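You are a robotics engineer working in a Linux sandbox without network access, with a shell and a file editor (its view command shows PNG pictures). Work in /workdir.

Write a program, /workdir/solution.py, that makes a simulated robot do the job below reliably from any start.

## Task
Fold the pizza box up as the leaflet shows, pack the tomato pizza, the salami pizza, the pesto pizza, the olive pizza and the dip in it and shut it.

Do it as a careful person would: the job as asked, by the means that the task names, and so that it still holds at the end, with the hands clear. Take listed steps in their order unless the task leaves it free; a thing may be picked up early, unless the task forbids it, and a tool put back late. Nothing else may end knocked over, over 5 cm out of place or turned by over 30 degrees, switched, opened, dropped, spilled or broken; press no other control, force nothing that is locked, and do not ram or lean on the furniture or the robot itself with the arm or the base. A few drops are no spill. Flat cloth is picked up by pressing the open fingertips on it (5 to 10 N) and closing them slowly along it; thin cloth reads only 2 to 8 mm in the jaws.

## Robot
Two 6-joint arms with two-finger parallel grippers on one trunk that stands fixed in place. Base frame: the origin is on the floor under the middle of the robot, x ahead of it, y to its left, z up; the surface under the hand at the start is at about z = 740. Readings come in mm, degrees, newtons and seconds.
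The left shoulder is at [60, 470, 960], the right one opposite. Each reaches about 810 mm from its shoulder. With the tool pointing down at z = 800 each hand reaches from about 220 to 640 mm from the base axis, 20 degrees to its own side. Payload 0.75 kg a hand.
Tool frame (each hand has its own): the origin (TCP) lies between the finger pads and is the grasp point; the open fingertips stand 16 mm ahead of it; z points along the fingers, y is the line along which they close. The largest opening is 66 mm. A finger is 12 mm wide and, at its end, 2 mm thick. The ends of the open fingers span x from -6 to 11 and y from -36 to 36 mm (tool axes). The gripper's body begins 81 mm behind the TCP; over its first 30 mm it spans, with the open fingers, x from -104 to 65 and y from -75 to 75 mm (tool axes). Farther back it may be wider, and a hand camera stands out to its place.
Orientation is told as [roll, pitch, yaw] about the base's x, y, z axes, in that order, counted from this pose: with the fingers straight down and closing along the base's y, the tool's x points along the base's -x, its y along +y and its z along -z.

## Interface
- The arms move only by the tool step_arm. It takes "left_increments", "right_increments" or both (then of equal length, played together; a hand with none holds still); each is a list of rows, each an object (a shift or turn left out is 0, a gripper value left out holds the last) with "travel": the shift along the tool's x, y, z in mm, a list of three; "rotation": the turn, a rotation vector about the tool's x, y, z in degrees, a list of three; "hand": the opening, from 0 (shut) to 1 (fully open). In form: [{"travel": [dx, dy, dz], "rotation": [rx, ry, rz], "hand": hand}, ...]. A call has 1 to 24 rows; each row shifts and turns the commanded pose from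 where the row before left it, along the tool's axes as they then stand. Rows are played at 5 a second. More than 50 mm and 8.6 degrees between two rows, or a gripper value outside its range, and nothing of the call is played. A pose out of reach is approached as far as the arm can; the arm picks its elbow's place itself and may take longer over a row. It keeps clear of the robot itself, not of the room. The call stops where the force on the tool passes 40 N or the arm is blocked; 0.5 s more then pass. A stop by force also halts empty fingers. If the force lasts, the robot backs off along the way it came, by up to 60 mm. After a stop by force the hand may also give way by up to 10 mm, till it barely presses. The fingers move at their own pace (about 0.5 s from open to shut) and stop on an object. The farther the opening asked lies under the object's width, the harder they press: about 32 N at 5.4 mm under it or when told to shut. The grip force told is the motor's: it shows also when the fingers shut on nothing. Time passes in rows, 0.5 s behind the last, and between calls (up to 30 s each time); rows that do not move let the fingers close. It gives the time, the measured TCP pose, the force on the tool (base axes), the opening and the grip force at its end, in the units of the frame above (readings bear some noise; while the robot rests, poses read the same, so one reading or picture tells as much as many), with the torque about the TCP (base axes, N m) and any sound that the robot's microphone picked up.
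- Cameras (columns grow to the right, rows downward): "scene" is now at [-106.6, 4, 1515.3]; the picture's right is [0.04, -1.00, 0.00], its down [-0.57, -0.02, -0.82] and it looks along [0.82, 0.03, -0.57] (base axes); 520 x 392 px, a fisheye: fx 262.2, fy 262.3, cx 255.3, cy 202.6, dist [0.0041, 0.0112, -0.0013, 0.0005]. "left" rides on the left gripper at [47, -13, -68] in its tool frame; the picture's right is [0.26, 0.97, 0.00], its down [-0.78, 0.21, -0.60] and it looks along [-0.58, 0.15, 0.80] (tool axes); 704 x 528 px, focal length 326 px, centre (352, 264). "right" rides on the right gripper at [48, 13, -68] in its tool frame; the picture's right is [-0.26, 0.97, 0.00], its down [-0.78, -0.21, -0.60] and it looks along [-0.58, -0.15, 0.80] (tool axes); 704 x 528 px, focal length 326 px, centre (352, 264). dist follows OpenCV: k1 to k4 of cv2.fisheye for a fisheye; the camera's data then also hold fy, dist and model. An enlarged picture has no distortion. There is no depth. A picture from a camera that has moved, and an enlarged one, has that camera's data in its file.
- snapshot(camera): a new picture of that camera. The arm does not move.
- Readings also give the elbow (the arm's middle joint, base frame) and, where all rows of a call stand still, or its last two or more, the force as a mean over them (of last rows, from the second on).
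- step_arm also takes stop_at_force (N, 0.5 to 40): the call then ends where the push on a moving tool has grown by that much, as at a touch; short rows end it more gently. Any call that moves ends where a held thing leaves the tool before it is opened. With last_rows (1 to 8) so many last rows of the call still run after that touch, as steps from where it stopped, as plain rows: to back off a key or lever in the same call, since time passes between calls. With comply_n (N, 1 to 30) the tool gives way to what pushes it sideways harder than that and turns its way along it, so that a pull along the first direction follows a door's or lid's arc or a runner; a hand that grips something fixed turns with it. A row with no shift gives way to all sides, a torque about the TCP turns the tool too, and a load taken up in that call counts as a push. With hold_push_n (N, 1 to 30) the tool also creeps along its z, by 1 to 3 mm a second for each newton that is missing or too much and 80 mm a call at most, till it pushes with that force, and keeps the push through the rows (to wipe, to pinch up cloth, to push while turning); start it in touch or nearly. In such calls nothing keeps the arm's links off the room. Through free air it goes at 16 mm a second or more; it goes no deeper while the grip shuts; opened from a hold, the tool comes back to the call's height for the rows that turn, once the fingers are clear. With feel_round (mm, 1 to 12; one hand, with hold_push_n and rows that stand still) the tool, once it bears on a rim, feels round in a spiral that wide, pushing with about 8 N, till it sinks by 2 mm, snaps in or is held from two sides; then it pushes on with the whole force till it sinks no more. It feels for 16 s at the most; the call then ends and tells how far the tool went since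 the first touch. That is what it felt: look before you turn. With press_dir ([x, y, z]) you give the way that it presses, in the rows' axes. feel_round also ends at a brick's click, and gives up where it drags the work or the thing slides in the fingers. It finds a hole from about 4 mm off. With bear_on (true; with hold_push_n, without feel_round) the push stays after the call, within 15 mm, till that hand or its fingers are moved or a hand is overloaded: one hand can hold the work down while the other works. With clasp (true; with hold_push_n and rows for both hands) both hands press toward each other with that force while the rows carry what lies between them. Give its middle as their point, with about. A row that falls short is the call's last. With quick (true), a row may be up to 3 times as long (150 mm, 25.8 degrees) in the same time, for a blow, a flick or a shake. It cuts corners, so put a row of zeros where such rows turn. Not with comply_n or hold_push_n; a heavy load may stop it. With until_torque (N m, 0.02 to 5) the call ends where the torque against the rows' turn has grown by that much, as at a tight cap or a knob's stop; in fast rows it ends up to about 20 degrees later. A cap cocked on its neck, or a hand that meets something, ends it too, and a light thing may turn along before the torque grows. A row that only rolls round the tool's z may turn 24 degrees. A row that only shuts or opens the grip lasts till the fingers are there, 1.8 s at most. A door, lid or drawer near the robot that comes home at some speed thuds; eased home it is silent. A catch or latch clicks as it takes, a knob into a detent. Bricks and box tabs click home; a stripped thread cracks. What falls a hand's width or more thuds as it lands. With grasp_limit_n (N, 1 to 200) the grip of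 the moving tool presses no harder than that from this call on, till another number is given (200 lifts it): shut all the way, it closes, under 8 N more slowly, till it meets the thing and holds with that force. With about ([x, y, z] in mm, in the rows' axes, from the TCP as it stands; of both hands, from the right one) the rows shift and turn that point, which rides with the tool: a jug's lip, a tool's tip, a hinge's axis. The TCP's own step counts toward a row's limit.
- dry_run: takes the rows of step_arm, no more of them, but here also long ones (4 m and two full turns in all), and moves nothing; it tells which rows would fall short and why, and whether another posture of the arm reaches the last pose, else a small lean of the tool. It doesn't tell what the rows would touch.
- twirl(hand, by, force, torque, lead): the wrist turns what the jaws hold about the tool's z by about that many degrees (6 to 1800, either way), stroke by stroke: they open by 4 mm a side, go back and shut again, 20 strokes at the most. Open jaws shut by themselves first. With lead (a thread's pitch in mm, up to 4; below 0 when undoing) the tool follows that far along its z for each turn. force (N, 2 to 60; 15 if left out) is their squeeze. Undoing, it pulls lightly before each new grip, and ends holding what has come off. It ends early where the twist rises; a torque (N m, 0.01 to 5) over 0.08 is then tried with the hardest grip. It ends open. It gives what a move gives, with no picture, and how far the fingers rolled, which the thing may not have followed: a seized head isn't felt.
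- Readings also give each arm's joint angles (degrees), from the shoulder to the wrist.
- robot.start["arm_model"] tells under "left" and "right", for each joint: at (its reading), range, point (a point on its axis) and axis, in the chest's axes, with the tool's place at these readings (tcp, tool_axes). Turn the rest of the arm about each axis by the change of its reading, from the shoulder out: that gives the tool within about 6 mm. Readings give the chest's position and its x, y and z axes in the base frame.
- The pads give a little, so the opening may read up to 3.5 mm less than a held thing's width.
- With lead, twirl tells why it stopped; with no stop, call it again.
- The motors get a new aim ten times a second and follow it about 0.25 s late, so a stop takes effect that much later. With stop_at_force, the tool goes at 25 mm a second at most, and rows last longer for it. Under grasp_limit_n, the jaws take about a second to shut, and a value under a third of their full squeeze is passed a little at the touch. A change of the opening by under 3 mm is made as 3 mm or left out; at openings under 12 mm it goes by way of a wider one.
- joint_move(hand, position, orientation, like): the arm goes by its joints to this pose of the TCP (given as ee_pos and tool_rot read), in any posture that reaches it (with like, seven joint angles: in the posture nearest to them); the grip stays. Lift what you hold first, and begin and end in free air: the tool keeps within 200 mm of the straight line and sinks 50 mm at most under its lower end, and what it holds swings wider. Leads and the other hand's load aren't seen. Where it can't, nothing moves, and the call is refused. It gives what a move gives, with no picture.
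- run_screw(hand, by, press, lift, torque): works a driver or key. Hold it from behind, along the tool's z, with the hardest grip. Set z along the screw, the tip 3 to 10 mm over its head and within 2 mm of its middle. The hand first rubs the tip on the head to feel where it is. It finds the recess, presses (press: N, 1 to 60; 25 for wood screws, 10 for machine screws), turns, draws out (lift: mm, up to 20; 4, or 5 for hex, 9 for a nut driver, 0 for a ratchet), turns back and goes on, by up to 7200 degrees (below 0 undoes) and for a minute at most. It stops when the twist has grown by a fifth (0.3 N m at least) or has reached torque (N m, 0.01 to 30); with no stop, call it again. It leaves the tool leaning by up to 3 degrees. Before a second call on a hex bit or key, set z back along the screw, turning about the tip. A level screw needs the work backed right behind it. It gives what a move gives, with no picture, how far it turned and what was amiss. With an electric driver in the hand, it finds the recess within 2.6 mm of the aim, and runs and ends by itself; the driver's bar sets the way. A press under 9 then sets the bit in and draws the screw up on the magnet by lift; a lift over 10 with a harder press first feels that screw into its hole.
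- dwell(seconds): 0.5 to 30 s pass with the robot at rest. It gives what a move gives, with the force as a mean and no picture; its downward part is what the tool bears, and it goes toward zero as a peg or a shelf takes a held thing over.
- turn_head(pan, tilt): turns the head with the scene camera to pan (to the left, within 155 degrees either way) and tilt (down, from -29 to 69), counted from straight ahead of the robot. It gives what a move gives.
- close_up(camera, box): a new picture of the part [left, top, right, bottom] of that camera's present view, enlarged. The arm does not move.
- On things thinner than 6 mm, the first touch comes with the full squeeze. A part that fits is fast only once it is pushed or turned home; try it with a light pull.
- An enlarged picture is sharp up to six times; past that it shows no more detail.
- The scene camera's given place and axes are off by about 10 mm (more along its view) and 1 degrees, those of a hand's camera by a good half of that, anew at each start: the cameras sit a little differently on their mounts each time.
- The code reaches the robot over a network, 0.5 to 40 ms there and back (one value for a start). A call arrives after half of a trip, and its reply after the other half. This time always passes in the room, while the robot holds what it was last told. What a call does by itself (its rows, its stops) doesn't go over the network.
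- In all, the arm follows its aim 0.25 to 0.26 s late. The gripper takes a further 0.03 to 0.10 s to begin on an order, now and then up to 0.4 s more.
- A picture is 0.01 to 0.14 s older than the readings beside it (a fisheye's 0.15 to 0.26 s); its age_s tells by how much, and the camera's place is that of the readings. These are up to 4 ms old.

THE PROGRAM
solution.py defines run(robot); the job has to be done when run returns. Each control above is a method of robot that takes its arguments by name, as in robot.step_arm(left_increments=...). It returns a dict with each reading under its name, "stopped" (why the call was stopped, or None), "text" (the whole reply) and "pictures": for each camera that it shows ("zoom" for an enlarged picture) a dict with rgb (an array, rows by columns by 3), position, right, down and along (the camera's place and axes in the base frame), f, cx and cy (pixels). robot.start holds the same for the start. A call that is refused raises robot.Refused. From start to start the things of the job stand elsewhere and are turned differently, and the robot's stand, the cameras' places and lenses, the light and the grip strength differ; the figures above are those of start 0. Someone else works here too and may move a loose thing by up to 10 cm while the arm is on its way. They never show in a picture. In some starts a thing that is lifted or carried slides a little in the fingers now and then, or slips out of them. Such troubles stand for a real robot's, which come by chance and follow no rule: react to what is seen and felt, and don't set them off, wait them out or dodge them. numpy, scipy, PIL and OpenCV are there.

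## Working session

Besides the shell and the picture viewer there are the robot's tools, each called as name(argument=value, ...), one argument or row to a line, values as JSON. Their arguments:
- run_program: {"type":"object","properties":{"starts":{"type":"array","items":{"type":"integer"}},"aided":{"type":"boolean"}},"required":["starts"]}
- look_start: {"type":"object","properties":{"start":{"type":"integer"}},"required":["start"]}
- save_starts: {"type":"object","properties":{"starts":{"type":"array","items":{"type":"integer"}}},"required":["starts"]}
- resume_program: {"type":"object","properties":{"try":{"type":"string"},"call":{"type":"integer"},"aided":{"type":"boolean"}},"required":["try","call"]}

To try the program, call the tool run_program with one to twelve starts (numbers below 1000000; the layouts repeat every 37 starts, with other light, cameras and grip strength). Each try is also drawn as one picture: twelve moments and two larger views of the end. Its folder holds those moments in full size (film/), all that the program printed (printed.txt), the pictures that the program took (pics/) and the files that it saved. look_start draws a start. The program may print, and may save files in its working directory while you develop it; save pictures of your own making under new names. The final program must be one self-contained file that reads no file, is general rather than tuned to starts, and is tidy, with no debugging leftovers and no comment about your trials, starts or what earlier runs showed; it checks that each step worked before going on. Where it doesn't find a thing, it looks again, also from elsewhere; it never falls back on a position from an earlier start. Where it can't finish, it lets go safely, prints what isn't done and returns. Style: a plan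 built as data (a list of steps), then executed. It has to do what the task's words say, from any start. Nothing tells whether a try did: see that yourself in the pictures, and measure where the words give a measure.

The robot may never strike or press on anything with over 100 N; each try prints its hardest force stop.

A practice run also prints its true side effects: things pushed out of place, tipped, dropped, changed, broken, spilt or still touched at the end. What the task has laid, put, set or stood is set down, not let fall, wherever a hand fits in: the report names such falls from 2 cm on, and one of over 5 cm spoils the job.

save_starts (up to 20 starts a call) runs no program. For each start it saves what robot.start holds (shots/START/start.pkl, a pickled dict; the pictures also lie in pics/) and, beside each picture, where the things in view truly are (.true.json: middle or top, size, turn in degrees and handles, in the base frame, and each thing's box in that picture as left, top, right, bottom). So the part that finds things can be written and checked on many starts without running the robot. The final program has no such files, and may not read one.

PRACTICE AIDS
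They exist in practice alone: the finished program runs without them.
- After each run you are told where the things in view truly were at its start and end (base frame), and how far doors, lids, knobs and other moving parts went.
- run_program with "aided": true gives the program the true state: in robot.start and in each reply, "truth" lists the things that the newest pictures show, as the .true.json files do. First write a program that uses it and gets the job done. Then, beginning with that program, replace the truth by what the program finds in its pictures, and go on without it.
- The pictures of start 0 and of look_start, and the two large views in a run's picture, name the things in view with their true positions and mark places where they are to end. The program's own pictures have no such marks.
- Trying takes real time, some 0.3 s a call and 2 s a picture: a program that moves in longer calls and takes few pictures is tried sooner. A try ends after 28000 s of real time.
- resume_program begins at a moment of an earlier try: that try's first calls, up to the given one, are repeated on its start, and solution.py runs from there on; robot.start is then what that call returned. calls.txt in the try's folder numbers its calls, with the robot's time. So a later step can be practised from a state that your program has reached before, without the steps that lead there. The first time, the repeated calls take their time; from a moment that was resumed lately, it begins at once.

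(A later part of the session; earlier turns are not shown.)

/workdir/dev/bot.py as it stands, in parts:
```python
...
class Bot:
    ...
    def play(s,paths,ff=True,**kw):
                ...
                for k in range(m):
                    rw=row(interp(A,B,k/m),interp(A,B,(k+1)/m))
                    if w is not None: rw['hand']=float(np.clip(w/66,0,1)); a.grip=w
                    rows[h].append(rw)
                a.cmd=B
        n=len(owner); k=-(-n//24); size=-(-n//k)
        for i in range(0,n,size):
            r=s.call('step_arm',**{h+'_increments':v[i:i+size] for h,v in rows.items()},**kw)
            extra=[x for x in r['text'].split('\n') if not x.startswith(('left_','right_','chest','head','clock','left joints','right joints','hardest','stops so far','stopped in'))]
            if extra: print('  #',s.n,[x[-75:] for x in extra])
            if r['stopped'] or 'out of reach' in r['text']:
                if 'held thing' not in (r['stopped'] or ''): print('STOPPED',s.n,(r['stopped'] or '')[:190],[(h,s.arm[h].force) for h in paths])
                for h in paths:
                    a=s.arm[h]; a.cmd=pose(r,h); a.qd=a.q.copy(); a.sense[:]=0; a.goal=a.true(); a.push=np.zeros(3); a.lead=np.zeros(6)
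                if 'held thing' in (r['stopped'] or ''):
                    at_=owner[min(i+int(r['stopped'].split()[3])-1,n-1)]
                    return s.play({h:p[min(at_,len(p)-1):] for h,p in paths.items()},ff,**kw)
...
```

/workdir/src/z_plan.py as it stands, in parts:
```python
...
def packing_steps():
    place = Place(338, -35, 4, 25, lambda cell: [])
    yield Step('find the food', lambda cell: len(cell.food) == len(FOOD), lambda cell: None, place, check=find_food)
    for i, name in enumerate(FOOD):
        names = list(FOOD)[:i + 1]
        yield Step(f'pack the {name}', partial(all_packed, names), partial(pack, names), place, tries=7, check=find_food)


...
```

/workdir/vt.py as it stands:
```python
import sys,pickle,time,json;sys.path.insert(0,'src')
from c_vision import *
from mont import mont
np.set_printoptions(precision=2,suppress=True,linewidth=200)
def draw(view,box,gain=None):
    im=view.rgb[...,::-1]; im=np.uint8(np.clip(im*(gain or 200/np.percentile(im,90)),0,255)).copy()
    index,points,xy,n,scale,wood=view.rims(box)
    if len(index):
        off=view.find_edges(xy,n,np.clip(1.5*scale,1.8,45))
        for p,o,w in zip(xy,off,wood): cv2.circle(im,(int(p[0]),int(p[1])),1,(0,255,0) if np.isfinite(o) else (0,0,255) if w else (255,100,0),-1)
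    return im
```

```bash
cd /workdir; cat src/c_vision.py
```

```text
from a_geometry import *


# ---------------------------------------------------------------------------- the blank

def mirrored(points):
    return [(-u, v) for u, v in points]


def both_halves(points):
    return points + mirrored(points[::-1])


def blank_panels():
    """name: (the panel it hangs on, a point of the crease, the crease's axis, outline, cut edges), all lying flat."""
    def middle(parent, v, edge, free_end=False):
        cuts = [both_halves(edge)] if free_end else [edge, mirrored(edge)]
        return parent, (0, v, 1.5), np.sign(v) * EX, both_halves(edge), cuts

    panels = {
        'floor': (None, ZERO, EZ, both_halves([(86.5, -91.7), (86.5, 91.5)]), []),
        'front wall': middle('floor', -91.7, [(88, -91.7), (88, -141.8)]),
        'wall top': middle('front wall', -141.8, [(84.5, -141.8), (84.5, -148.4)]),
        'inner wall': middle('wall top', -148.4, [(83.9, -148.4), (81.1, -196.4), (66, -196.4), (64, -199.5), (32, -199.5), (30, -196.4)], True),
        'back wall': middle('floor', 91.5, [(86.5, 91.5), (86.5, 141.5)]),
        'lid': ('back wall', (0, 141.5, 1.5), EX, both_halves([(82.1, 141.5), (82.1, 314.8)]), []),
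        'flap': middle('lid', 314.8, [(77.2, 314.8), (65.2, 356.4)], True),
    }
    side = [(86.5, -88.3), (136.5, -88.3), (136.5, 88.3), (86.5, 88.3)]
    front_ear = [(89.6, -88.3), (89.6, -148), (124, -148), (134.5, -129), (134.5, -88.3)]
    back_ear = [(89.4, 88.3), (89.4, 146.1), (124, 146.1), (134.5, 127), (134.5, 88.3)]
    wing = [(82.1, 147.5), (91, 150.7), (100.3, 157.1), (110.6, 169.3), (123.8, 194.6), (123.8, 292.1), (82.1, 308.6)]
    for name, s, put in (('far', 1, list), ('near', -1, mirrored)):
        panels[name + ' side'] = ('floor', (s * 86.5, 0, 1.5), -s * EY, put(side), [put(side[1:3])])
        panels[name + ' front ear'] = (name + ' side', (0, -88.3, 1.5), -EX, put(front_ear), [put(front_ear)])
        panels[name + ' back ear'] = (name + ' side', (0, 88.3, 1.5), EX, put(back_ear), [put(back_ear)])
        panels[name + ' wing'] = ('lid', (s * 82.1, 0, 1.5), -s * EY, put(wing), [put(wing)])
    return panels


PANELS = blank_panels()


def edge_samples():
    """Points along the cut edges and creases: each with its outward normal, its panel and the panel that hangs there."""
    samples = []
    for name, (parent, _, _, outline, cuts) in PANELS.items():
        edges = [(a, b, 4.0, name, '') for cut in cuts for a, b in zip(cut, cut[1:])]
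        for a, b, step, owner, hung in edges + [(outline[0], outline[-1], 6.0, parent, name)] * bool(parent):
            a, length, d = np.array(a), norm(np.subtract(b, a)), unit(np.subtract(b, a))
            n = np.array([d[1], -d[0]])
            n *= np.sign(n @ (a - np.mean(outline, axis=0))) * (-1 if hung else 1)
            if length > 9:
                samples += [([*(a + t * d), 1.5], [*n, 0], owner, hung) for t in np.linspace(3, length - 3, int(length / step))]
    return map(np.array, zip(*samples))


def half_planes(outline):
    hull = cv2.convexHull(np.float32(outline))[:, 0].astype(float)
    d = np.roll(hull, -1, axis=0) - hull
    n = np.column_stack([d[:, 1], -d[:, 0]]) / norm(d, axis=1)[:, None]
    return n, (n * hull).sum(1)


def lineage(name):
    return [name] + lineage(PANELS[name][0]) if name else []


EDGE_POINTS, EDGE_NORMALS, EDGE_OWNERS, EDGE_HUNG = edge_samples()
OWNED = {name: EDGE_OWNERS == name for name in PANELS}
HUNG = {name: EDGE_HUNG == name for name in PANELS}
CARRIED = {name: np.array([name in lineage(owner) for owner in EDGE_OWNERS]) for name in PANELS}
BOUNDS = {name: half_planes(panel[3]) for name, panel in PANELS.items()}
CREASES = [name for name in PANELS if name != 'floor']


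def carried_by(groups):
    """Which edge samples move with the creases named in these groups."""
    return sum((CARRIED[name] for group in groups for name in group), np.zeros(len(EDGE_POINTS))) > 0


class Box:
    """Where the box lies and how far each crease is folded."""

    def __init__(self, frame, angles=None):
        self.frame = frame
        self.angles = dict(angles or dict.fromkeys(PANELS, 0.0))

    def folded(self, changes):
        return Box(self.frame, {**self.angles, **changes})

    def panels(self):
        """For each panel, the map from the flat blank to where it now is."""
        frames = {None: self.frame}
        for name, (parent, point, axis, _, _) in PANELS.items():
            frames[name] = frames[parent] @ about(point, axis, self.angles[name])
        del frames[None]
        return frames

    def edges(self):
        """Where the edge samples are."""
        points = np.zeros_like(EDGE_POINTS)
        for name, T in self.panels().items():
            points[OWNED[name]] = apply(T, EDGE_POINTS[OWNED[name]])
        return points

    def distance(self, points):
        """How far each point is from the card."""
        gaps = []
        for name, T in self.panels().items():
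            p = apply(inv(T), points)
            gaps.append(np.hypot(np.maximum((p[:, :2] @ BOUNDS[name][0].T - BOUNDS[name][1]).max(1), 0), p[:, 2] - 1.5) - 1.5)
        return np.min(gaps, axis=0)

    def edges_seen_from(self, eye):
        """The rims of the faces turned to the eye: points, outward normals, directions, how squarely each face is seen, and which show."""
        frames = self.panels()
        points, normals, faces, onward = (np.zeros_like(EDGE_POINTS) for _ in range(4))
        for name, T in frames.items():
            own, R = OWNED[name], T[:3, :3]
            points[own], normals[own], faces[own] = apply(T, EDGE_POINTS[own]), EDGE_NORMALS[own] @ R.T, R[:, 2]
            onward[HUNG[name]] = EDGE_NORMALS[HUNG[name]] @ R.T
        along, sight = np.cross(faces, normals), (eye - points) / norm(eye - points, axis=1)[:, None]
        facing, across = (sight * faces).sum(1), np.cross(along, sight)
        across *= (np.sign((across * normals).sum(1)) / norm(across, axis=1))[:, None]
        crease, faces = EDGE_HUNG != '', np.sign(facing)[:, None] * faces
        end_on = ~crease & (abs(facing) <= 0.12) & ((sight * normals).sum(1) > 0.5)
        seen = end_on | (abs(facing) > 0.12) & (~crease | ((across * onward).sum(1) < -0.12))
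        normals[crease], normals[end_on] = across[crease], -faces[end_on]
        points += 1.5 * np.where(crease[:, None], across, faces)
        for name, T in frames.items():
            e, p = apply(inv(T), eye) - 1.5 * EZ, apply(inv(T), points) - 1.5 * EZ
            behind = seen & (p[:, 2] * e[2] < 0) & ~OWNED[name] & ~HUNG[name]
            hit = e[:2] + (p[behind, :2] - e[:2]) * (e[2] / (e[2] - p[behind, 2]))[:, None]
            seen[behind] = (hit @ BOUNDS[name][0].T - BOUNDS[name][1]).max(1) > 2.5
        return points, normals, along, abs(facing), seen


# ---------------------------------------------------------------------------- pictures

def stated_camera(picture):
    R = np.column_stack([picture['right'], picture['down'], picture['along']])
    return pose(Rotation.from_matrix(R).as_matrix(), picture['position'])


def sample(image, xy):
    """The image at pixel positions of any shape; nan outside."""
    flat = np.float32(xy).reshape(-1, xy.shape[-2], 2) - 0.5
    values = cv2.remap(image, flat, None, cv2.INTER_LINEAR, borderValue=[np.nan] * 4)
    return values.reshape(xy.shape[:-1] + image.shape[2:])


def level_grid(half, step):
    """Points of a rectangle about the origin: rows run along x and columns along y."""
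    return np.stack(np.meshgrid(*(np.arange(step / 2 - h, h, step) for h in half), 0, indexing='ij'), -1)[:, :, 0]


class View:
    """A picture and the camera's pose. Card is told from wood and from its own brown cut edges by being bluer."""

    def __init__(self, picture, camera):
        self.camera, self.f, self.centre = camera, picture['f'], np.array([picture['cx'], picture['cy']])
        self.rgb = cv2.GaussianBlur(np.float32(picture['rgb']), (0, 0), 0.7)
        self.warmth, self.fields = np.log((self.rgb[..., 0] + 8) / (self.rgb[..., 2] + 8)), {}

    def project(self, points):
        """Pixel positions and depths."""
        q = apply(inv(self.camera), points)
        return self.centre + self.f * q[..., :2] / np.maximum(q[..., 2:], 1), q[..., 2]

    def colours(self, frame, grid):
        xy, depth = self.project(apply(frame, grid))
        return sample(self.rgb, np.where(depth[..., None] > 20, np.clip(xy, -9, 9999), -9))

    def rims(self, box):
        """The card's edges that should show: which, their places, pixels, outward pixel normals, pixels per mm,
        and where bare wood shows in place of the card."""
        points, normals, along, facing, seen = box.edges_seen_from(self.camera[:3, 3])
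        xy, depth = self.project(points)
        seen &= (depth > 25) & (xy > 4).all(1) & (xy < np.array(self.rgb.shape[1::-1]) - 4).all(1)
        points, xy = points[seen], xy[seen]
        t = self.project(points + along[seen])[0] - xy
        n = np.column_stack([-t[:, 1], t[:, 0]]) / (norm(t, axis=1)[:, None] + 1e-9)
        n *= np.sign((n * (self.project(points + normals[seen])[0] - xy)).sum(1))[:, None]
        inside = sample(self.warmth, self.project(np.vstack([points - 5 * normals[seen], box.frame[:3, 3]]))[0])
        bare = (inside[:len(xy)] > np.nanpercentile(np.append(inside, 0), 25) + 0.55) & (facing[seen] > 0.25)
        return np.flatnonzero(seen), points, xy, n, self.f / depth[seen], bare

    def edge_field(self, blur):
        """A blurred vector field that points from card to wood across each such edge."""
        blur = 2.0 ** np.round(np.log2(np.clip(blur, 1, 16)))
        if not self.fields:
            dimming, warming = (np.dstack(np.gradient(m)[::-1]) for m in (-np.log(self.rgb[..., 2] + 8), self.warmth))
            strength = np.sqrt(np.maximum((dimming * warming).sum(2), 0))
            self.fields[0] = dimming * (np.clip(strength - 0.02, 0, 0.1) / (norm(dimming, axis=2) + 1e-6))[..., None]
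        if blur not in self.fields:
            self.fields[blur] = cv2.GaussianBlur(self.fields[0], (0, 0), blur) * blur
        return self.fields[blur]

    def find_edges(self, xy, n, radius):
        """How far along each normal the card ends (nan where no such edge is within the radius)."""
        reach = int(2 * radius.max()) + 1
        s = np.arange(-reach - 8, reach + 9) / 2
        line = sample(self.rgb, xy[:, None] + n[:, None] * s[:, None]) + 8
        blue, warmth = line[..., 2], np.log(line[..., 0] / line[..., 2])
        card = np.nanpercentile(np.append(warmth[:, :reach + 4], 0), 20)
        k = np.arange(8, len(s) - 8)
        inside = (warmth[:, k - 4] + warmth[:, k - 7]) / 2
        slope = np.nan_to_num((blue[:, k - 1] - blue[:, k + 1]) / blue[:, k - 4])
        good = ((inside < card + 0.42) & (np.fmax(warmth[:, k + 3], warmth[:, k + 7]) > inside + 0.1)
                & (blue[:, k + 3] < 0.8 * blue[:, k - 4]) & (abs(s[k]) <= radius[:, None]))
        good[:, 1:-1] &= (slope[:, 1:-1] >= slope[:, 2:]) & (slope[:, 1:-1] >= slope[:, :-2])
        good[:, [0, -1]] = False
        score = good * np.minimum(slope, 0.2) * (1 - 0.5 * abs(s[k]) / radius[:, None])
        best, row = score.argmax(1), np.arange(len(xy))
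        a, b, c = (slope[row, np.clip(best + i, 0, len(k) - 1)] for i in (-1, 0, 1))
        offset = s[k][best] + 0.25 * (a - c) / np.minimum(a - 2 * b + c, -1e-6)
        return np.where(score[row, best] > 0.03, offset, np.nan)


def agreement(view, box, blur_mm, moves=None, among=None):
    """How well the box's edges lie on card edges; with `moves`, once for the box under each of those maps."""
    index, points, xy, n, scale, bare = view.rims(box)
    keep = np.ones(len(index), bool) if among is None else among[index]
    if keep.sum() < 2:
        return 0.0
    if moves is not None:
        keep[1::2] = False
        xy = view.project(np.einsum('kij,nj->kni', moves[:, :3, :3], points[keep]) + moves[:, None, :3, 3])[0]
    else:
        xy = xy[keep]
    field = view.edge_field(blur_mm * np.median(scale[keep]))
    outward = np.nan_to_num((sample(field, xy) * n[keep]).sum(-1))
    return (outward if moves is not None else np.where(bare[keep], -0.05, np.maximum(outward, -0.4 * outward))).sum(-1)


def search_place(views, box, reach, turn, step, among=None):
    """The box slid on the table by up to `reach` and turned by up to `turn` to where it fits best."""
    grid = np.arange(-reach, reach + 0.1, step)
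    moves = np.tile(np.eye(4), (len(grid) ** 2, 1, 1))
    moves[:, :2, 3] = np.stack(np.meshgrid(grid, grid), -1).reshape(-1, 2)
    found = []
    for yaw in span(-turn, turn, step / 3):
        turned = Box(box.frame @ about([0, 70, 0], EZ, yaw), box.angles)
        score = sum(agreement(view, turned, 0.7 * step, moves, among) for view in views) + np.zeros(len(moves))
        found.append((score.max(), moves[score.argmax()] @ turned.frame))
    return Box(max(found, key=lambda f: f[0])[1], box.angles)


def search_angles(views, box, ranges, among):
    """The box with these creases at the angles within their ranges that fit best; in doubt, the expected ones win."""
    step = {name: 60 / (10 + np.sqrt(CARRIED[name].sum())) * len(ranges) for name in ranges}
    expected = box.angles

    def merit(option):
        surprise = norm([option.angles[name] - expected[name] for name in ranges])
        return sum(agreement(view, option, blur, among=among) for view in views) - 0.6 * min(surprise / 30, 1)

    for blur in (1.5 * len(ranges), 1.5):
        box = max((box.folded(dict(zip(ranges, angles))) for angles in product(*(span(*ranges[name], step[name]) for name in ranges))), key=merit)
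        ranges = {name: (box.angles[name] - step[name], box.angles[name] + step[name]) for name in ranges}
        step = {name: step[name] / 2.5 for name in ranges}
    return box


ON_TABLE = (0.01, 0.01, 5, 15, 15, 0.01)


class Fit:
    """Draws a box onto the edges in the views. `loose` gives the doubt in its turns and shifts and `creases` in its angles."""

    def __init__(self, views, box, loose, creases=None, radii=(8, 5, 3, 2, 1.5, 1.5), among=None):
        creases = creases or {}
        self.among = np.ones(len(EDGE_POINTS), bool) if among is None else among
        prior = 1 / np.array([*loose, *creases.values()]) ** 2
        total = np.zeros(len(prior))
        self.box = box
        for radius in radii:
            J, r = self.measure(views, list(creases), radius)
            step = np.zeros(len(prior))
            for scale in (radius, radius / 2, radius / 4, radius / 4):
                w = 1 / (1 + ((r - J @ step) / scale) ** 2) / (4 * scale) ** 2
                self.information = J.T @ (J * w[:, None])
                step = np.linalg.solve(self.information + np.diag(prior), J.T @ (w * r) - prior * total)
            total += step
            self.box = Box(self.box.frame @ twist(step), self.box.angles)
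            for name, turn in zip(creases, step[6:]):
                self.box.angles[name] += turn
        doubt = np.sqrt(np.diag(inv(self.information + np.diag(prior))))
        self.doubt, self.crease_doubt = doubt[:6], dict(zip(creases, doubt[6:]))
        close = abs(r - J @ step) < 0.9
        self.matched = np.bincount(self.index[close], minlength=len(EDGE_POINTS))
        self.rms = np.sqrt(np.mean(np.append((r - J @ step)[close], 0.5) ** 2))

    def measure(self, views, creases, radius):
        """How far the edges found lie from the model's, in mm, and how that changes with the box's pose and angles."""
        B, frames = self.box.frame, self.box.panels()
        rows, gaps, found = [np.zeros((0, 6 + len(creases)))], [[]], [np.zeros(0, int)]
        self.missing = np.zeros(len(EDGE_POINTS))
        for view in views:
            index, points, xy, n, scale, bare = view.rims(self.box)
            if not len(index):
                continue
            offset = view.find_edges(xy, n, np.clip(radius * scale, 1.8, 45))
            ok = np.isfinite(offset) & self.among[index]
            self.missing[index[bare & ~ok & self.among[index]]] += 1
            index, points, xy, n, scale = index[ok], points[ok], xy[ok], n[ok], scale[ok]
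            across = np.column_stack([n, -((xy - view.centre) * n).sum(1) / view.f]) @ view.camera[:3, :3].T
            columns = [np.radians(np.cross(points - B[:3, 3], across) @ B[:3, :3]), across @ B[:3, :3]]
            for name in creases:
                point, axis = apply(frames[name], PANELS[name][1]), frames[name][:3, :3] @ PANELS[name][2]
                columns.append(np.radians(np.cross(points - point, across) @ axis) * CARRIED[name][index])
            rows.append(np.column_stack(columns))
            gaps.append(offset[ok] / scale)
            found.append(index)
        self.index = np.concatenate(found)
        return np.vstack(rows), np.concatenate(gaps)

    def sound(self, least):
        """Enough edges were found, and hardly any is missing where bare table shows."""
        return self.matched.sum() >= least and self.missing.sum() < 0.15 * self.matched.sum()


# ---------------------------------------------------------------------------- the food

def tints(rgb):
    """How green, how blue and how bright; a change of light only adds to them."""
    red, green, blue = np.moveaxis(np.log(np.float32(rgb) + 8), -1, 0)
    return np.dstack([green - red, blue - green, green])


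class Food:
    """A piece of food, known by a sketch of its top. Its frame lies under its middle, with x along its long side."""

    def __init__(self, half, top, weights, ground, spots, round_=False):
        self.half, self.top, self.round = np.array(half), top, round_
        self.extent, self.weights = self.half + (5 if round_ else -3), np.float32(weights)
        self.grid = level_grid(self.extent, 1) + top * EZ
        sketch = np.full(self.grid.shape, ground, np.float32)
        for colour, circles in spots.items():
            for x, y, radius in circles:
                sketch[norm(self.grid - [x, y, top], axis=2) < radius] = colour
        self.sketch = self.pattern(cv2.GaussianBlur(sketch, (0, 0), 1.2))

    def pattern(self, rgb, step=1):
        """The tints about their mean, with shadows taken out of the brightness."""
        values = tints(rgb) * self.weights
        values = np.float32(np.nan_to_num(values - np.nansum(values, axis=(0, 1)) / (np.isfinite(values).sum((0, 1)) + 1e-6)))
        values[..., 2] -= cv2.GaussianBlur(values[..., 2], (0, 0), 10 / step)
        return values

    def search(self, view, middle, reach):
        """The frame within reach of the middle where the view is most like the sketch."""
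        small, grid = cv2.resize(self.sketch, None, fx=0.5, fy=0.5), level_grid(self.extent + reach, 2) + self.top * EZ
        found = []
        for frame in (pose(rz(yaw), middle) for yaw in range(0, 10 if self.round else 360, 10)):
            seen = self.pattern(view.colours(frame, grid), 2)
            clear = cv2.matchTemplate(seen, small, cv2.TM_CCOEFF) > 0.35 * norm(small) ** 2
            likeness = clear * cv2.matchTemplate(seen, small, cv2.TM_CCOEFF_NORMED)
            at = np.unravel_index(likeness.argmax(), likeness.shape)
            found.append((likeness[at], frame @ shift(*(2 * np.array(at) - reach), 0)))
        return max(found, key=lambda f: f[0])[1]

    def looks(self, view, frame):
        """The pattern that the view shows where this food's top would be."""
        return self.pattern(view.colours(frame, self.grid))

    def fit(self, view, frame, loose, sketch):
        """The frame drawn onto the picture, and the likeness to the sketch there. `loose` gives the doubt in its turns and shifts."""
        def seen(x):
            return unit(self.looks(view, frame @ twist(x))).ravel()

        x, sketch, prior = np.zeros(6), unit(sketch).ravel(), np.diag(0.03 / np.array(loose)) ** 2
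        for _ in range(12):
            J = np.column_stack([seen(x + d) - seen(x - d) for d in 0.5 * np.eye(6)])
            x -= np.linalg.solve(J.T @ J + prior, J.T @ (seen(x) - sketch) + prior @ x)
        return frame @ twist(x), seen(x) @ sketch

    def distance(self, frame, points):
        """How far each point is from this food when it lies at the frame."""
        p = apply(inv(frame), points)
        sides = [norm(p[:, :2], axis=1) - self.half[0]] if self.round else (abs(p[:, :2]) - self.half).T
        return outside(*sides, p[:, 2] - self.top - 2)


CHEESE, BASIL, SALAMI, OLIVE = (144, 123, 95), (49, 73, 33), (90, 32, 30), (37, 33, 30)
PIZZA = partial(Food, (32, 26), 16.5)
FOOD = {
    'tomato pizza': PIZZA((1, 0.5, 0.3), (110, 40, 28), {
        CHEESE: [(-18.5, -13, 7), (1.5, -14, 7), (18, -10.5, 6), (-18, 13.5, 9), (-1, 11.5, 6.5), (21, 16.5, 6)],
        BASIL: [(0, -9.5, 5.5), (-15, 8.5, 5.5), (14, 11.5, 6)]}),
    'salami pizza': PIZZA((1, 0.5, 0.4), (113, 47, 30), {
        CHEESE: [(-19.5, -8.5, 7.5), (20, -10.5, 5.5), (0.5, 12.5, 7)], SALAMI: [(0, -9, 12), (-16.5, 9.5, 11.5), (13.5, 11.5, 11.5)]}),
    'pesto pizza': PIZZA((1, 0.5, 0.1), (63, 83, 38), {
        CHEESE: [(-16.5, -14, 4.5), (1.5, -11.5, 6.5), (19.5, -10, 7.5), (-18.5, 11.5, 7), (1.5, 11, 8.5), (18.5, 10, 7.5)]}),
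    'olive pizza': PIZZA((0.6, 0.6, 1), (146, 126, 74), {
        CHEESE: [(-16, -10, 5.5), (17, -12, 6), (-22, 13, 5), (20, 8, 4.5)], (160, 120, 65): [(-1, 13, 7)],
        OLIVE: [(0.5, -9, 5), (-15.5, 9, 5), (14, 12.5, 5.5)]}),
    'dip': Food((23, 23), 27, (1, 0, 0), (70, 62, 55), {(31, 68, 43): [(0, 0, 23)], (80, 100, 85): [(0, 0, 9)]}, round_=True)}
```

View /workdir/runs/114_start86/film.png

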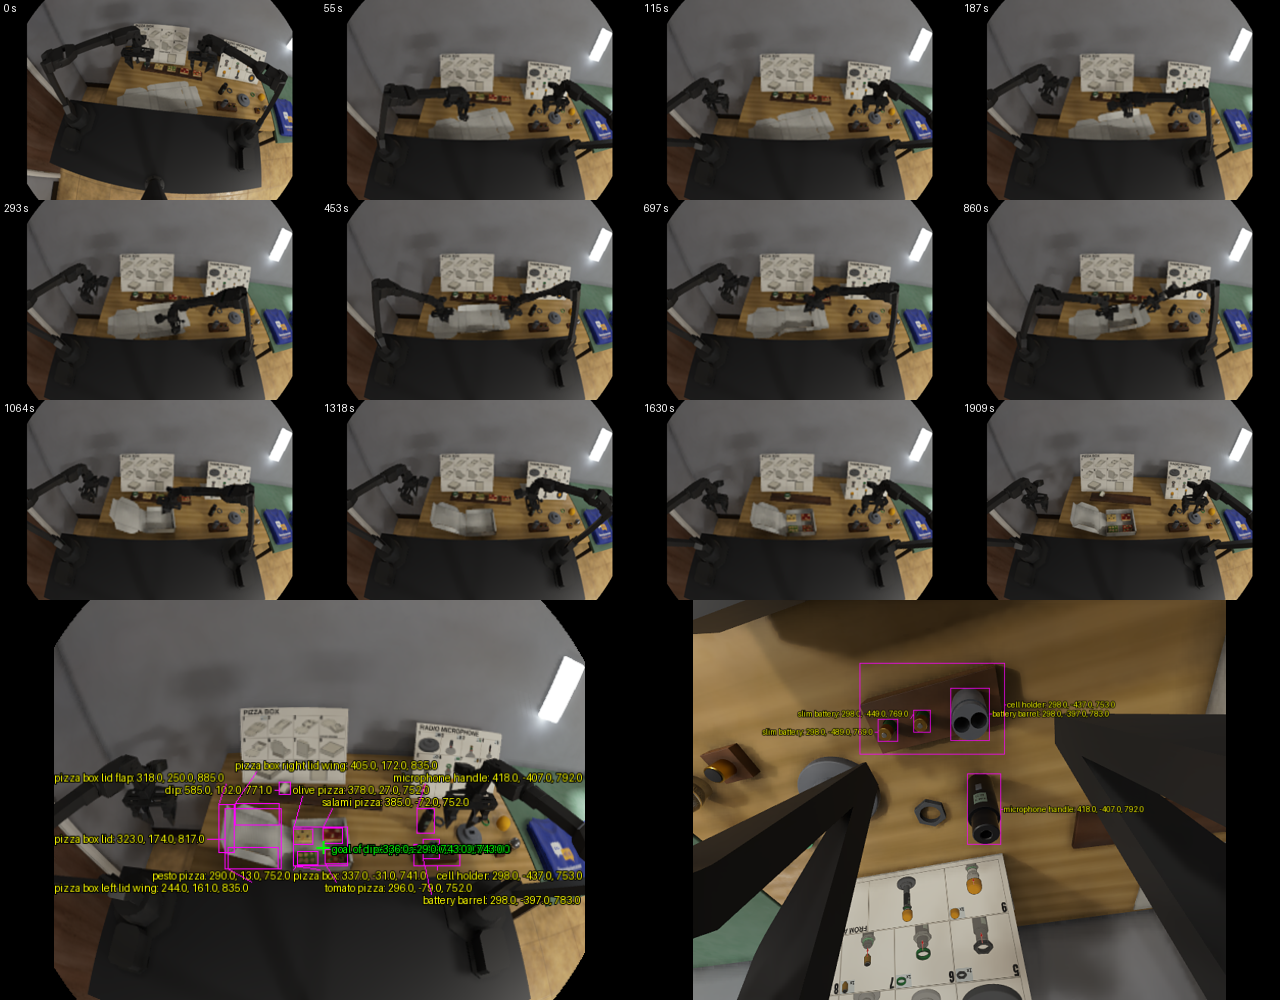

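```bash
cd /workdir; ls runs/114_start86/pics | tail -70 | tr '\n' ' '; ls runs/114_start86/film; cat mock.py; cat mont.py
```

```text
882_right.json 882_right.png 883_zoom.json 883_zoom.png 885_right.json 885_right.png 891_right.json 891_right.png 894_zoom.json 894_zoom.png 895_right.json 895_right.png 903_zoom.json 903_zoom.png 904_left.json 904_left.png 905_right.json 905_right.png 906_zoom.json 906_zoom.png 909_right.json 909_right.png 917_right.json 917_right.png 920_zoom.json 920_zoom.png 921_right.json 921_right.png 932_zoom.json 932_zoom.png 933_left.json 933_left.png 934_right.json 934_right.png 935_zoom.json 935_zoom.png 938_right.json 938_right.png 944_right.json 944_right.png 947_zoom.json 947_zoom.png 948_right.json 948_right.png 959_zoom.json 959_zoom.png 960_left.json 960_left.png 961_right.json 961_right.png 962_zoom.json 962_zoom.png 965_left.json 965_left.png 978_zoom.json 978_zoom.png 979_left.json 979_left.png 980_right.json 980_right.png 981_zoom.json 981_zoom.png 986_zoom.json 986_zoom.png 990_left.json 990_left.png 996_left.json 996_left.png 999_zoom.json 999_zoom.png 00_0s.png
01_55s.png
02_115s.png
03_187s.png
04_293s.png
05_453s.png
06_697s.png
07_860s.png
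08_1064s.png
09_1318s.png
10_1630s.png
11_1909s.png
import sys,pickle,glob,json,time; sys.path.insert(0,'/workdir/src')
from z_plan import *
np.set_printoptions(precision=1,suppress=True,linewidth=220)
def load(path):
    first,_,d,state,arms,box=pickle.load(open(path,'rb')); c=object.__new__(Cell); c.__dict__.update(state); c.arms={}
    for h in arms: c.arms[h]=object.__new__(Arm); c.arms[h].__dict__.update({'load':None,**arms[h]})
    c.box=Box(box['frame'],box['angles']); return c
def layout(s):
    T={}
    for c in ('scene','left','right'):
        for t in json.load(open(f'/workdir/shots/{s}/pics/000_{c}.true.json'))['things']: T[t['name']]=t
    names=[n for n in ('tomato pizza','salami pizza','pesto pizza','olive pizza','dip') if n in T]
    f=np.array([T[n]['centre'][:2] for n in names]); p=np.polyfit(f[:,1],f[:,0],1)
    return (p[1]-32,p[0],f[:,1].min()-37,f[:,1].max()+42),T
from PIL import Image
from vt import draw
from mont import mont
def picture(path):
    j=json.load(open(path[:-4]+'.json')); j['rgb']=np.array(Image.open(path).convert('RGB')); return j
def view_of(c,path):
    p=picture(path); kind=path[:-4].split('_')[-1]
    return View(p,stated_camera(p)@c.head_mount) if kind=='zoom' else View(p,c.arms[kind].tool()@c.arms[kind].mount)
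def at_call(run,start,n):
    """the cell at checkpoint n and the three views of the look before it"""
    d=glob.glob(f'/workdir/runs/{run:03d}_start{start}')[0]; c=load(f'{d}/ck_{n}.pkl')
    calls=[l.split() for l in open(d+'/calls.txt')]; k=-1; files=sorted(glob.glob(d+'/pics/*.png'),key=lambda f:int(f.split('/')[-1].split('_')[0]))
    shots=[int(x[0]) for x in calls if x[0].isdigit() and x[-1] in('snapshot','close_up')]
    own=[f for f in files if not f.split('/')[-1].startswith('000')]
    i=max(j for j,m in enumerate(shots) if m<=n)
    if len(own)!=len(shots): i+=len(own)-len(shots)
    return c,[view_of(c,f) for f in own[i-2:i+1]]
def show(V,box,h=520):
    for i,v in enumerate(V): cv2.imwrite(f'/tmp/v{i}.png',draw(v,box))
    import os; os.system(f'python3 /workdir/mont.py {len(V)} {h} '+' '.join(f'/tmp/v{i}.png' for i in range(len(V))))
import cv2,numpy as np,glob,sys
def mont(fs,cols,h=None,out='/workdir/m.png',label=True):
    ims=[]
    for f in fs:
        im=cv2.imread(f) if isinstance(f,str) else f
        if h: im=cv2.resize(im,(int(im.shape[1]*h/im.shape[0]),h),interpolation=cv2.INTER_AREA)
        if label and isinstance(f,str): cv2.putText(im,f.split('/')[-1][:-4],(4,14),0,0.5,(0,255,255),1)
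        ims.append(im)
    H=max(i.shape[0] for i in ims);W=max(i.shape[1] for i in ims)
    rows=-(-len(ims)//cols); M=np.zeros((rows*H,cols*W,3),np.uint8)
    for k,i in enumerate(ims): M[k//cols*H:k//cols*H+i.shape[0],k%cols*W:k%cols*W+i.shape[1]]=i
    cv2.imwrite(out,M)
if __name__=='__main__':
    cols=int(sys.argv[1]);h=int(sys.argv[2]); mont(sys.argv[3:],cols,h)
```

```bash
cd /workdir; ls runs/114_start86/pics/*.png | sed 's/.*\///' | sort -n | awk -F_ '$1>=960' | tr '\n' ' '
```

```text
960_left.png 961_right.png 962_zoom.png 965_left.png 978_zoom.png 979_left.png 980_right.png 981_zoom.png 986_zoom.png 990_left.png 996_left.png 999_zoom.png 1000_left.png 1008_zoom.png 1009_left.png 1010_right.png 1011_zoom.png 1013_left.png 1023_zoom.png 1024_left.png 1025_right.png 1026_zoom.png 1031_zoom.png 1037_left.png 1042_left.png 1054_zoom.png 1055_left.png 1056_right.png 1057_zoom.png 1063_zoom.png 1069_left.png 1076_left.png 1088_zoom.png 1089_left.png 1090_right.png 1091_zoom.png 1096_zoom.png 1097_zoom.png 1099_right.png 1103_right.png 1107_left.png 1111_left.png 1119_zoom.png 1120_left.png 1121_right.png 1122_zoom.png 1127_zoom.png 1128_zoom.png 1130_right.png 1134_right.png 1138_left.png 1142_left.png 1149_zoom.png 1150_left.png 1151_right.png 1152_zoom.png 1157_zoom.png 1158_zoom.png 1160_right.png 1164_right.png 1168_left.png 1173_left.png 1180_zoom.png 1181_left.png 1182_right.png 1183_zoom.png 1188_zoom.png 1189_zoom.png 1191_right.png 1195_right.png 1199_left.png 1203_left.png 1210_zoom.png 1211_left.png 1212_right.png 1213_zoom.png 1218_zoom.png 1219_zoom.png 1221_right.png 1225_right.png 1229_left.png 1234_left.png 
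```

```bash
cd /workdir/runs/114_start86/pics; python3 /workdir/mont.py 3 400 1013_left.png 1026_zoom.png 1037_left.png 1042_left.png 1069_left.png 1076_left.png 1091_zoom.png 1096_zoom.png 1107_left.png
```

```text
(no output)
```

View /workdir/m.png

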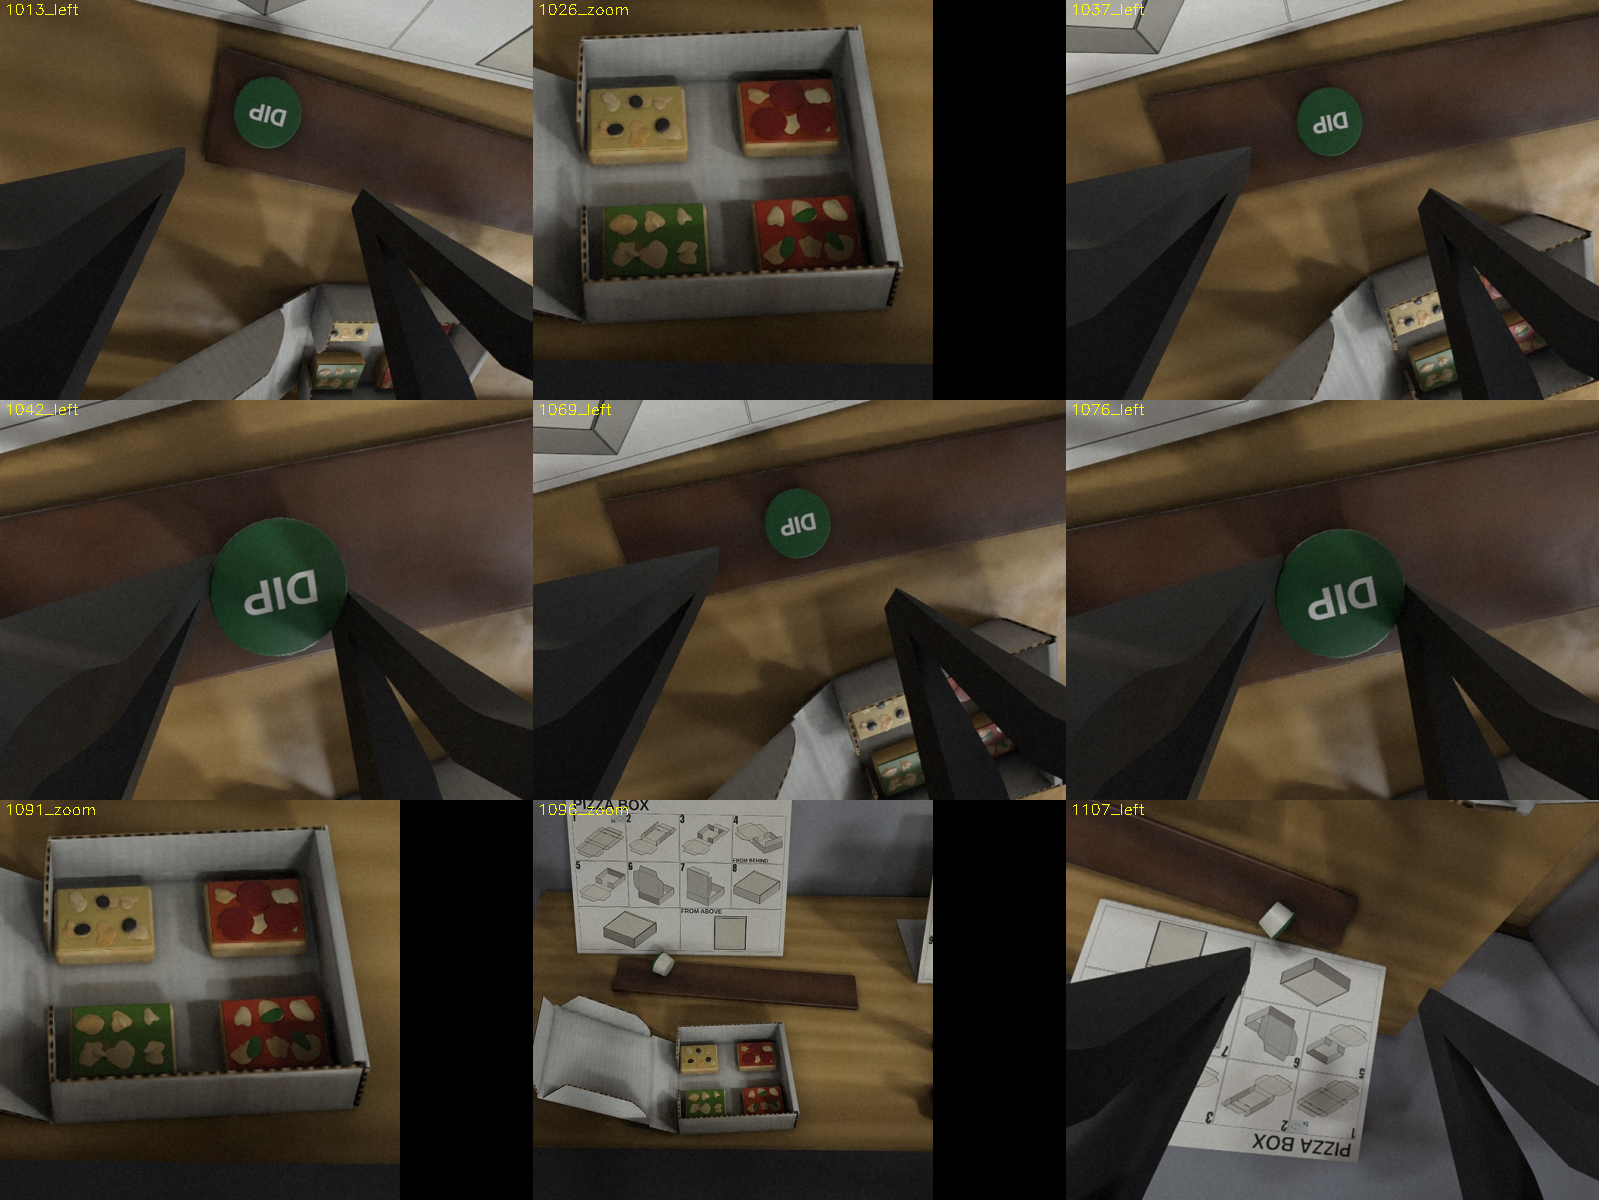

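```bash
cd /workdir; for d in runs/1[01][0-9]_start*; do n=$(grep -c "ATTEMPT pack" $d/log.txt 2>/dev/null); if [ "$n" != "0" ] && [ -n "$n" ]; then echo "$(basename $d) packs=$n | $(grep '^pack' $d/printed.txt | sed 's/; the commanded.*//; s/pack the //; s/stopped in //' | tr '\n' '/' | cut -c1-230)"; fi; done
```

```text
100_start15 packs=5 | 
100_start16 packs=5 | 
100_start17 packs=5 | 
100_start6 packs=5 | 
100_start8 packs=6 | 
100_start9 packs=5 | 
107_start13 packs=6 | 
107_start14 packs=7 | 
107_start15 packs=5 | 
107_start16 packs=5 | 
107_start17 packs=5 | 
107_start18 packs=5 | 
107_start19 packs=5 | 
107_start2 packs=5 | 
107_start6 packs=5 | 
107_start8 packs=6 | 
110_start39 packs=5 | 
110_start53 packs=5 | 
112_start40 packs=5 | 
112_start41 packs=5 | 
112_start42 packs=5 | 
112_start43 packs=5 | 
112_start44 packs=5 | 
112_start47 packs=5 | 
112_start49 packs=6 | 
112_start56 packs=5 | 
113_start37 packs=10 | pesto pizza: the pesto pizza is not where it was/pesto pizza: the pesto pizza is not where it was/pesto pizza: the pesto pizza is not where it was/pesto pizza: the pesto pizza is not where it was/pesto pizza: the pesto pizza is no
113_start38 packs=12 | dip: row 8 (right hand): the force on the tool passed its limit at 40 N (the readings are from after the stop)/dip: row 8 (right hand): the force on the tool passed its limit at 40 N (the readings are from after the stop)/dip: row
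113_start45 packs=6 | 
113_start46 packs=5 | 
113_start48 packs=5 | 
113_start50 packs=6 | 
113_start51 packs=7 | 
113_start52 packs=5 | 
113_start54 packs=5 | 
113_start55 packs=5 | 
114_start37 packs=7 | 
114_start38 packs=7 | pesto pizza: row 4 (right hand): the held thing left the tool/olive pizza: row 6 (right hand): the held thing left the tool/
114_start76 packs=5 | 
114_start77 packs=5 | 
114_start79 packs=5 | 
114_start81 packs=5 | 
114_start84 packs=5 | 
114_start86 packs=12 | dip: the dip is not in the fingers/dip: row 6 (left hand): the held thing left the tool/dip: row 5 (left hand): the held thing left the tool/dip: the dip is not where it was/dip: the dip is not where it was/dip: the dip is not whe
114_start88 packs=7 | 
114_start93 packs=5 | 
```

```bash
cd /workdir; awk '$1>=955 && $1<=988' runs/114_start38/log.txt | cut -c1-200; echo; awk '$1>=835 && $1<=900' runs/114_start81/log.txt | grep -v "withdraw\|LOOK" | cut -c1-200
```

```text
956 travel r:e[ 1.1  0.5 -1.5] F[-2. -3.  1.] w65.9 g0.0  
957 close_in r:e[-2.  -0.6 -1.2] F[-6. -4.  3.] w65.9 g0.1 sal599,-55,759,-137,0 dip605,-341,763,-92,0 
958 settle r:e[-0.2  0.7 -1.4] F[6. 5. 0.] w65.9 g0.0 pes611,-152,759,-90,0 
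959 settle r:e[-0.4  0.6 -1.4] F[6. 5. 3.] w65.9 g0.1  
960 settle r:e[-1.6 -0.6 -0.6] F[-2. -0.  2.] w65.9 g0.0  
961 pack r:e[-0.6 -0.7 -0.6] F[0. 0. 0.] w46.6 g4.4 sal599,-54,760,-138,0 
962 pack r:e[-0.8 -0.4 -0.7] F[-3. -0.  1.] w41.8 g5.5 sal598,-54,759,-138,0 
964 carry r:e[-2.1 -1.  -0.5] F[-0. -0. -2.] w41.8 g4.5 sal597,-54,809,-138,0 
965 travel r:e[ 0.2 -0.1  1.3] F[ 2.  3. -1.] w41.8 g5.1 sal311,-69,835,-86,17 
966 LOOK [340.9 -34.1 740. ] 2.4 d[-4.1  0.9] 0.4 m331/0 rms0.31 wt=91.4(81) iw=100.7(98)
967 HELD r face1 lean22 dx-0.0 dz-0.6 
968 carry r:e[-0.7 -0.6  0.6] F[-0.  2.  1.] w41.8 g5.2 sal303,-77,774,-85,17 
969 carry r:e[-0.3 -0.2 -0.1] F[ 0. -0.  2.] w41.8 g5.0 sal304,-78,759,-87,12 
970 let_go r:e[-0.8 -1.4 -1.7] F[-3. -3.  0.] w52.5 g0.0 sal304,-78,752,-87,0 
971 let_go r:e[-2.6 -0.2 -0.7] F[ 0. -0. -2.] w52.5 g0.1 sal304,-78,752,-88,0 
972 travel r:e[-12.5 111.9 -35.7] F[ 3.  3. -0.] w52.5 g0.1  
973 travel r:e[0.2 0.3 1.1] F[ 2.  1. -1.] w52.5 g0.0  
974 withdraw r:e[-0.3 -1.   1.4] F[2. 3. 0.] w65.9 g0.1  
977 LOOK [340.4 -34.5 740. ] 2.4 d[-4.6  0.5] 0.4 m642/16 rms0.36 wt=91.4(81) iw=100.7(98)
978 ==== RESULT 951 pack the salami pizza ok t2873
978 ==== ATTEMPT pack the pesto pizza fw=90 wt=81 iw=98 bw=36 flap=47 fs=89 ffe=90 fbe=89 fwg=87 ns=90 nfe=90 nbe=89 nwg=89 box345,-35,741,2,0
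979 travel r:e[-135.3  -71.2   21.2] F[-4. -2. -0.] w65.9 g0.1  
980 travel r:e[ 0.6 -0.1 -2.7] F[-7. -3. -1.] w65.9 g0.0  
982 travel r:e[ 1.7 -0.9  1. ] F[9. 3. 0.] w65.9 g0.1  
983 close_in r:e[-2.8 -2.5 -6.9] F[-7. -3.  1.] w65.5 g0.0  
984 settle r:e[-0.5  0.3  1. ] F[ 1. -0. -2.] w65.9 g0.1  
985 pack r:e[2.2 1.9 8.5] F[-3. -1. -0.] w47.4 g3.3 pes614,-152,761,-90,0 
986 pack r:e[ 2.8  2.8 11.1] F[-2. -2.  0.] w42.2 g2.5 pes616,-151,760,-91,0 
988 carry r:e[  1.4   1.4 -17.3] F[ 3.  1. -1.] w28.5 g0.0 pes616,-151,759,-91,0 stopped in row 4 (right hand): the held thing left the tool; the commanded pose is now the measured one

835 travel l:e[ 1.2 -0.5 -0.6] F[-5.  1. -0.] w65.9 g0.0  
837 travel l:e[-0.  -0.5 -1.8] F[-2.  0.  0.] w65.9 g0.1  
838 close_in l:e[-0.4 -1.3  0.1] F[ 2. -0.  2.] w65.9 g0.0  
839 pack l:e[ 0.1 -2.  -0.8] F[2. 0. 5.] w46.2 g3.8 tom524,266,759,-84,0 
840 pack l:e[ 0.1 -2.  -1. ] F[2. 0. 3.] w45.9 g2.5  
842 carry l:e[-1.9 -1.  -0.4] F[-1.  0. -2.] w42.7 g4.8 tom522,267,809,-85,0 
843 travel l:e[-2.  -0.1  0.5] F[ 1. -1.  0.] w42.7 g4.6 tom367,7,835,-86,12 
845 HELD l face1 lean15 dx-0.8 dz4.4 
846 carry l:e[-1.4 -0.2  0.4] F[ 1. -1.  2.] w42.7 g5.2 tom374,14,780,-86,12 
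847 settle l:e[-1.5  0.9 -0.1] F[-2.  3.  0.] w42.7 g5.3 tom374,15,779,-86,12 
848 settle l:e[-1.3  0.7  0.2] F[-2.  4.  0.] w42.7 g4.6 tom374,15,780,-86,12 
849 settle l:e[-0.6  0.2  0.6] F[-1.  1. -1.] w42.7 g5.0  
850 carry l:e[-1.1  0.3 -1. ] F[ 0. -1.  1.] w42.7 g5.4 tom374,15,763,-86,12 
851 let_go l:e[ 0.7  1.3 -0. ] F[ 2. -4. -2.] w53.8 g0.0 tom375,16,752,-86,0 
852 let_go l:e[-1.   0.1  0.4] F[ 3. -4. -2.] w53.8 g0.2  
853 travel l:e[  14.7 -151.4  -70.3] F[ 3. -3. -0.] w53.8 g0.1  
854 travel l:e[-0.5 -1.6 -0.3] F[ 3. -2. -0.] w53.8 g0.0  
859 ==== RESULT 833 pack the tomato pizza ok t2390
859 ==== ATTEMPT pack the salami pizza fw=89 wt=85 iw=94 bw=35 flap=47 fs=89 ffe=90 fbe=89 fwg=93 ns=89 nfe=90 nbe=89 nwg=89 box335,-40,741,3,0
860 travel l:e[-104.4   71.2   60.2] F[-4.  1. -1.] w65.8 g0.2  
861 travel l:e[-1.5 -1.1 -1.7] F[-6.  2. -2.] w65.8 g0.1  
863 travel l:e[-0.5 -1.9  0.1] F[ 5. -3. -0.] w65.8 g0.1  
864 close_in l:e[-1.1  0.1  0.2] F[ 1. -0.  0.] w65.8 g0.0  
865 pack l:e[-1.6  0.2 -1.8] F[0. 0. 6.] w48.2 g4.9 sal527,168,759,-89,0 
866 pack l:e[-1.7  0.1 -1.8] F[1. 1. 5.] w47.4 g2.6 dip544,-119,763,-87,0 
868 carry l:e[-2.1 -0.4 -0.5] F[ 0. -0. -2.] w43.7 g3.8 sal526,168,805,-89,0 
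869 travel l:e[-0.2 -0.9  0.2] F[-0. -2.  1.] w43.7 g3.5 sal297,0,832,-88,12 
871 HELD l face1 lean15 dx-0.7 dz10.1 
872 carry l:e[ 0.7 -1.3  4.9] F[ 2. -4. -2.] w43.7 g3.6 sal291,7,786,-88,12 
873 settle l:e[-0.3 -0.4  0.7] F[-0. -0.  1.] w43.7 g4.3 sal290,8,782,-88,12 
874 carry l:e[-1.7  0.8 -2.1] F[-2.  1. -1.] w43.7 g4.0 sal289,9,764,-88,12 
875 let_go l:e[-2.6  0.6 -0.9] F[-3.  5.  1.] w54.7 g0.0 sal288,11,752,-88,0 
876 let_go l:e[-1.   2.1 -1.5] F[ 0.  1. -2.] w54.7 g0.0  
877 travel l:e[ -16.3 -158.   -71.1] F[ 4. -3. -1.] w54.7 g0.1  
878 travel l:e[0.5 1.1 0.7] F[ 2. -1. -1.] w54.7 g0.1  
883 ==== RESULT 859 pack the salami pizza ok t2468
883 ==== ATTEMPT pack the pesto pizza fw=89 wt=85 iw=94 bw=35 flap=47 fs=89 ffe=90 fbe=89 fwg=93 ns=89 nfe=90 nbe=89 nwg=89 box335,-40,741,3,0
884 travel l:e[-107.2  120.8   60.8] F[-3.  2. -0.] w65.8 g0.1  
885 travel l:e[-0.1  0.3 -1.3] F[-7.  4.  0.] w65.8 g0.1  
887 travel l:e[-0.5 -0.7 -0.4] F[ 6. -4. -1.] w65.8 g0.1  
888 close_in l:e[-2.   1.1 -1.8] F[-1.  0.  1.] w65.8 g0.0  
889 settle l:e[-0.8  0.  -1. ] F[-6.  5. -0.] w65.8 g0.0  
890 pack l:e[ 0.7 -0.9 -1. ] F[ 2. -1.  5.] w47.5 g4.7  
891 pack l:e[ 0.5 -0.8 -1.4] F[-2.  2.  1.] w43.5 g4.5  
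893 carry l:e[-1.1  1.  -1.9] F[-1.  0. -3.] w43.5 g4.2 pes534,71,809,-85,0 
894 travel l:e[-0.6 -0.  -2.3] F[-3.  5. -1.] w43.5 g3.6 pes373,-73,824,-87,10 
896 HELD l face1 lean15 dx0.1 dz7.5 
897 carry l:e[-1.8  3.  -3.5] F[-4.  6.  0.] w43.5 g4.2 pes379,-77,770,-87,10 
898 settle l:e[-0.7  1.5 -3. ] F[-4.  6. -0.] w43.5 g4.2 pes380,-79,771,-87,10 
899 settle l:e[-0.1  0.7 -0.2] F[-2.  4. -1.] w43.5 g4.6 pes381,-80,774,-87,10 
900 carry l:e[-0.2  1.3 -0.7] F[ 0. -1.  1.] w43.5 g4.2 pes381,-79,758,-87,10 
```

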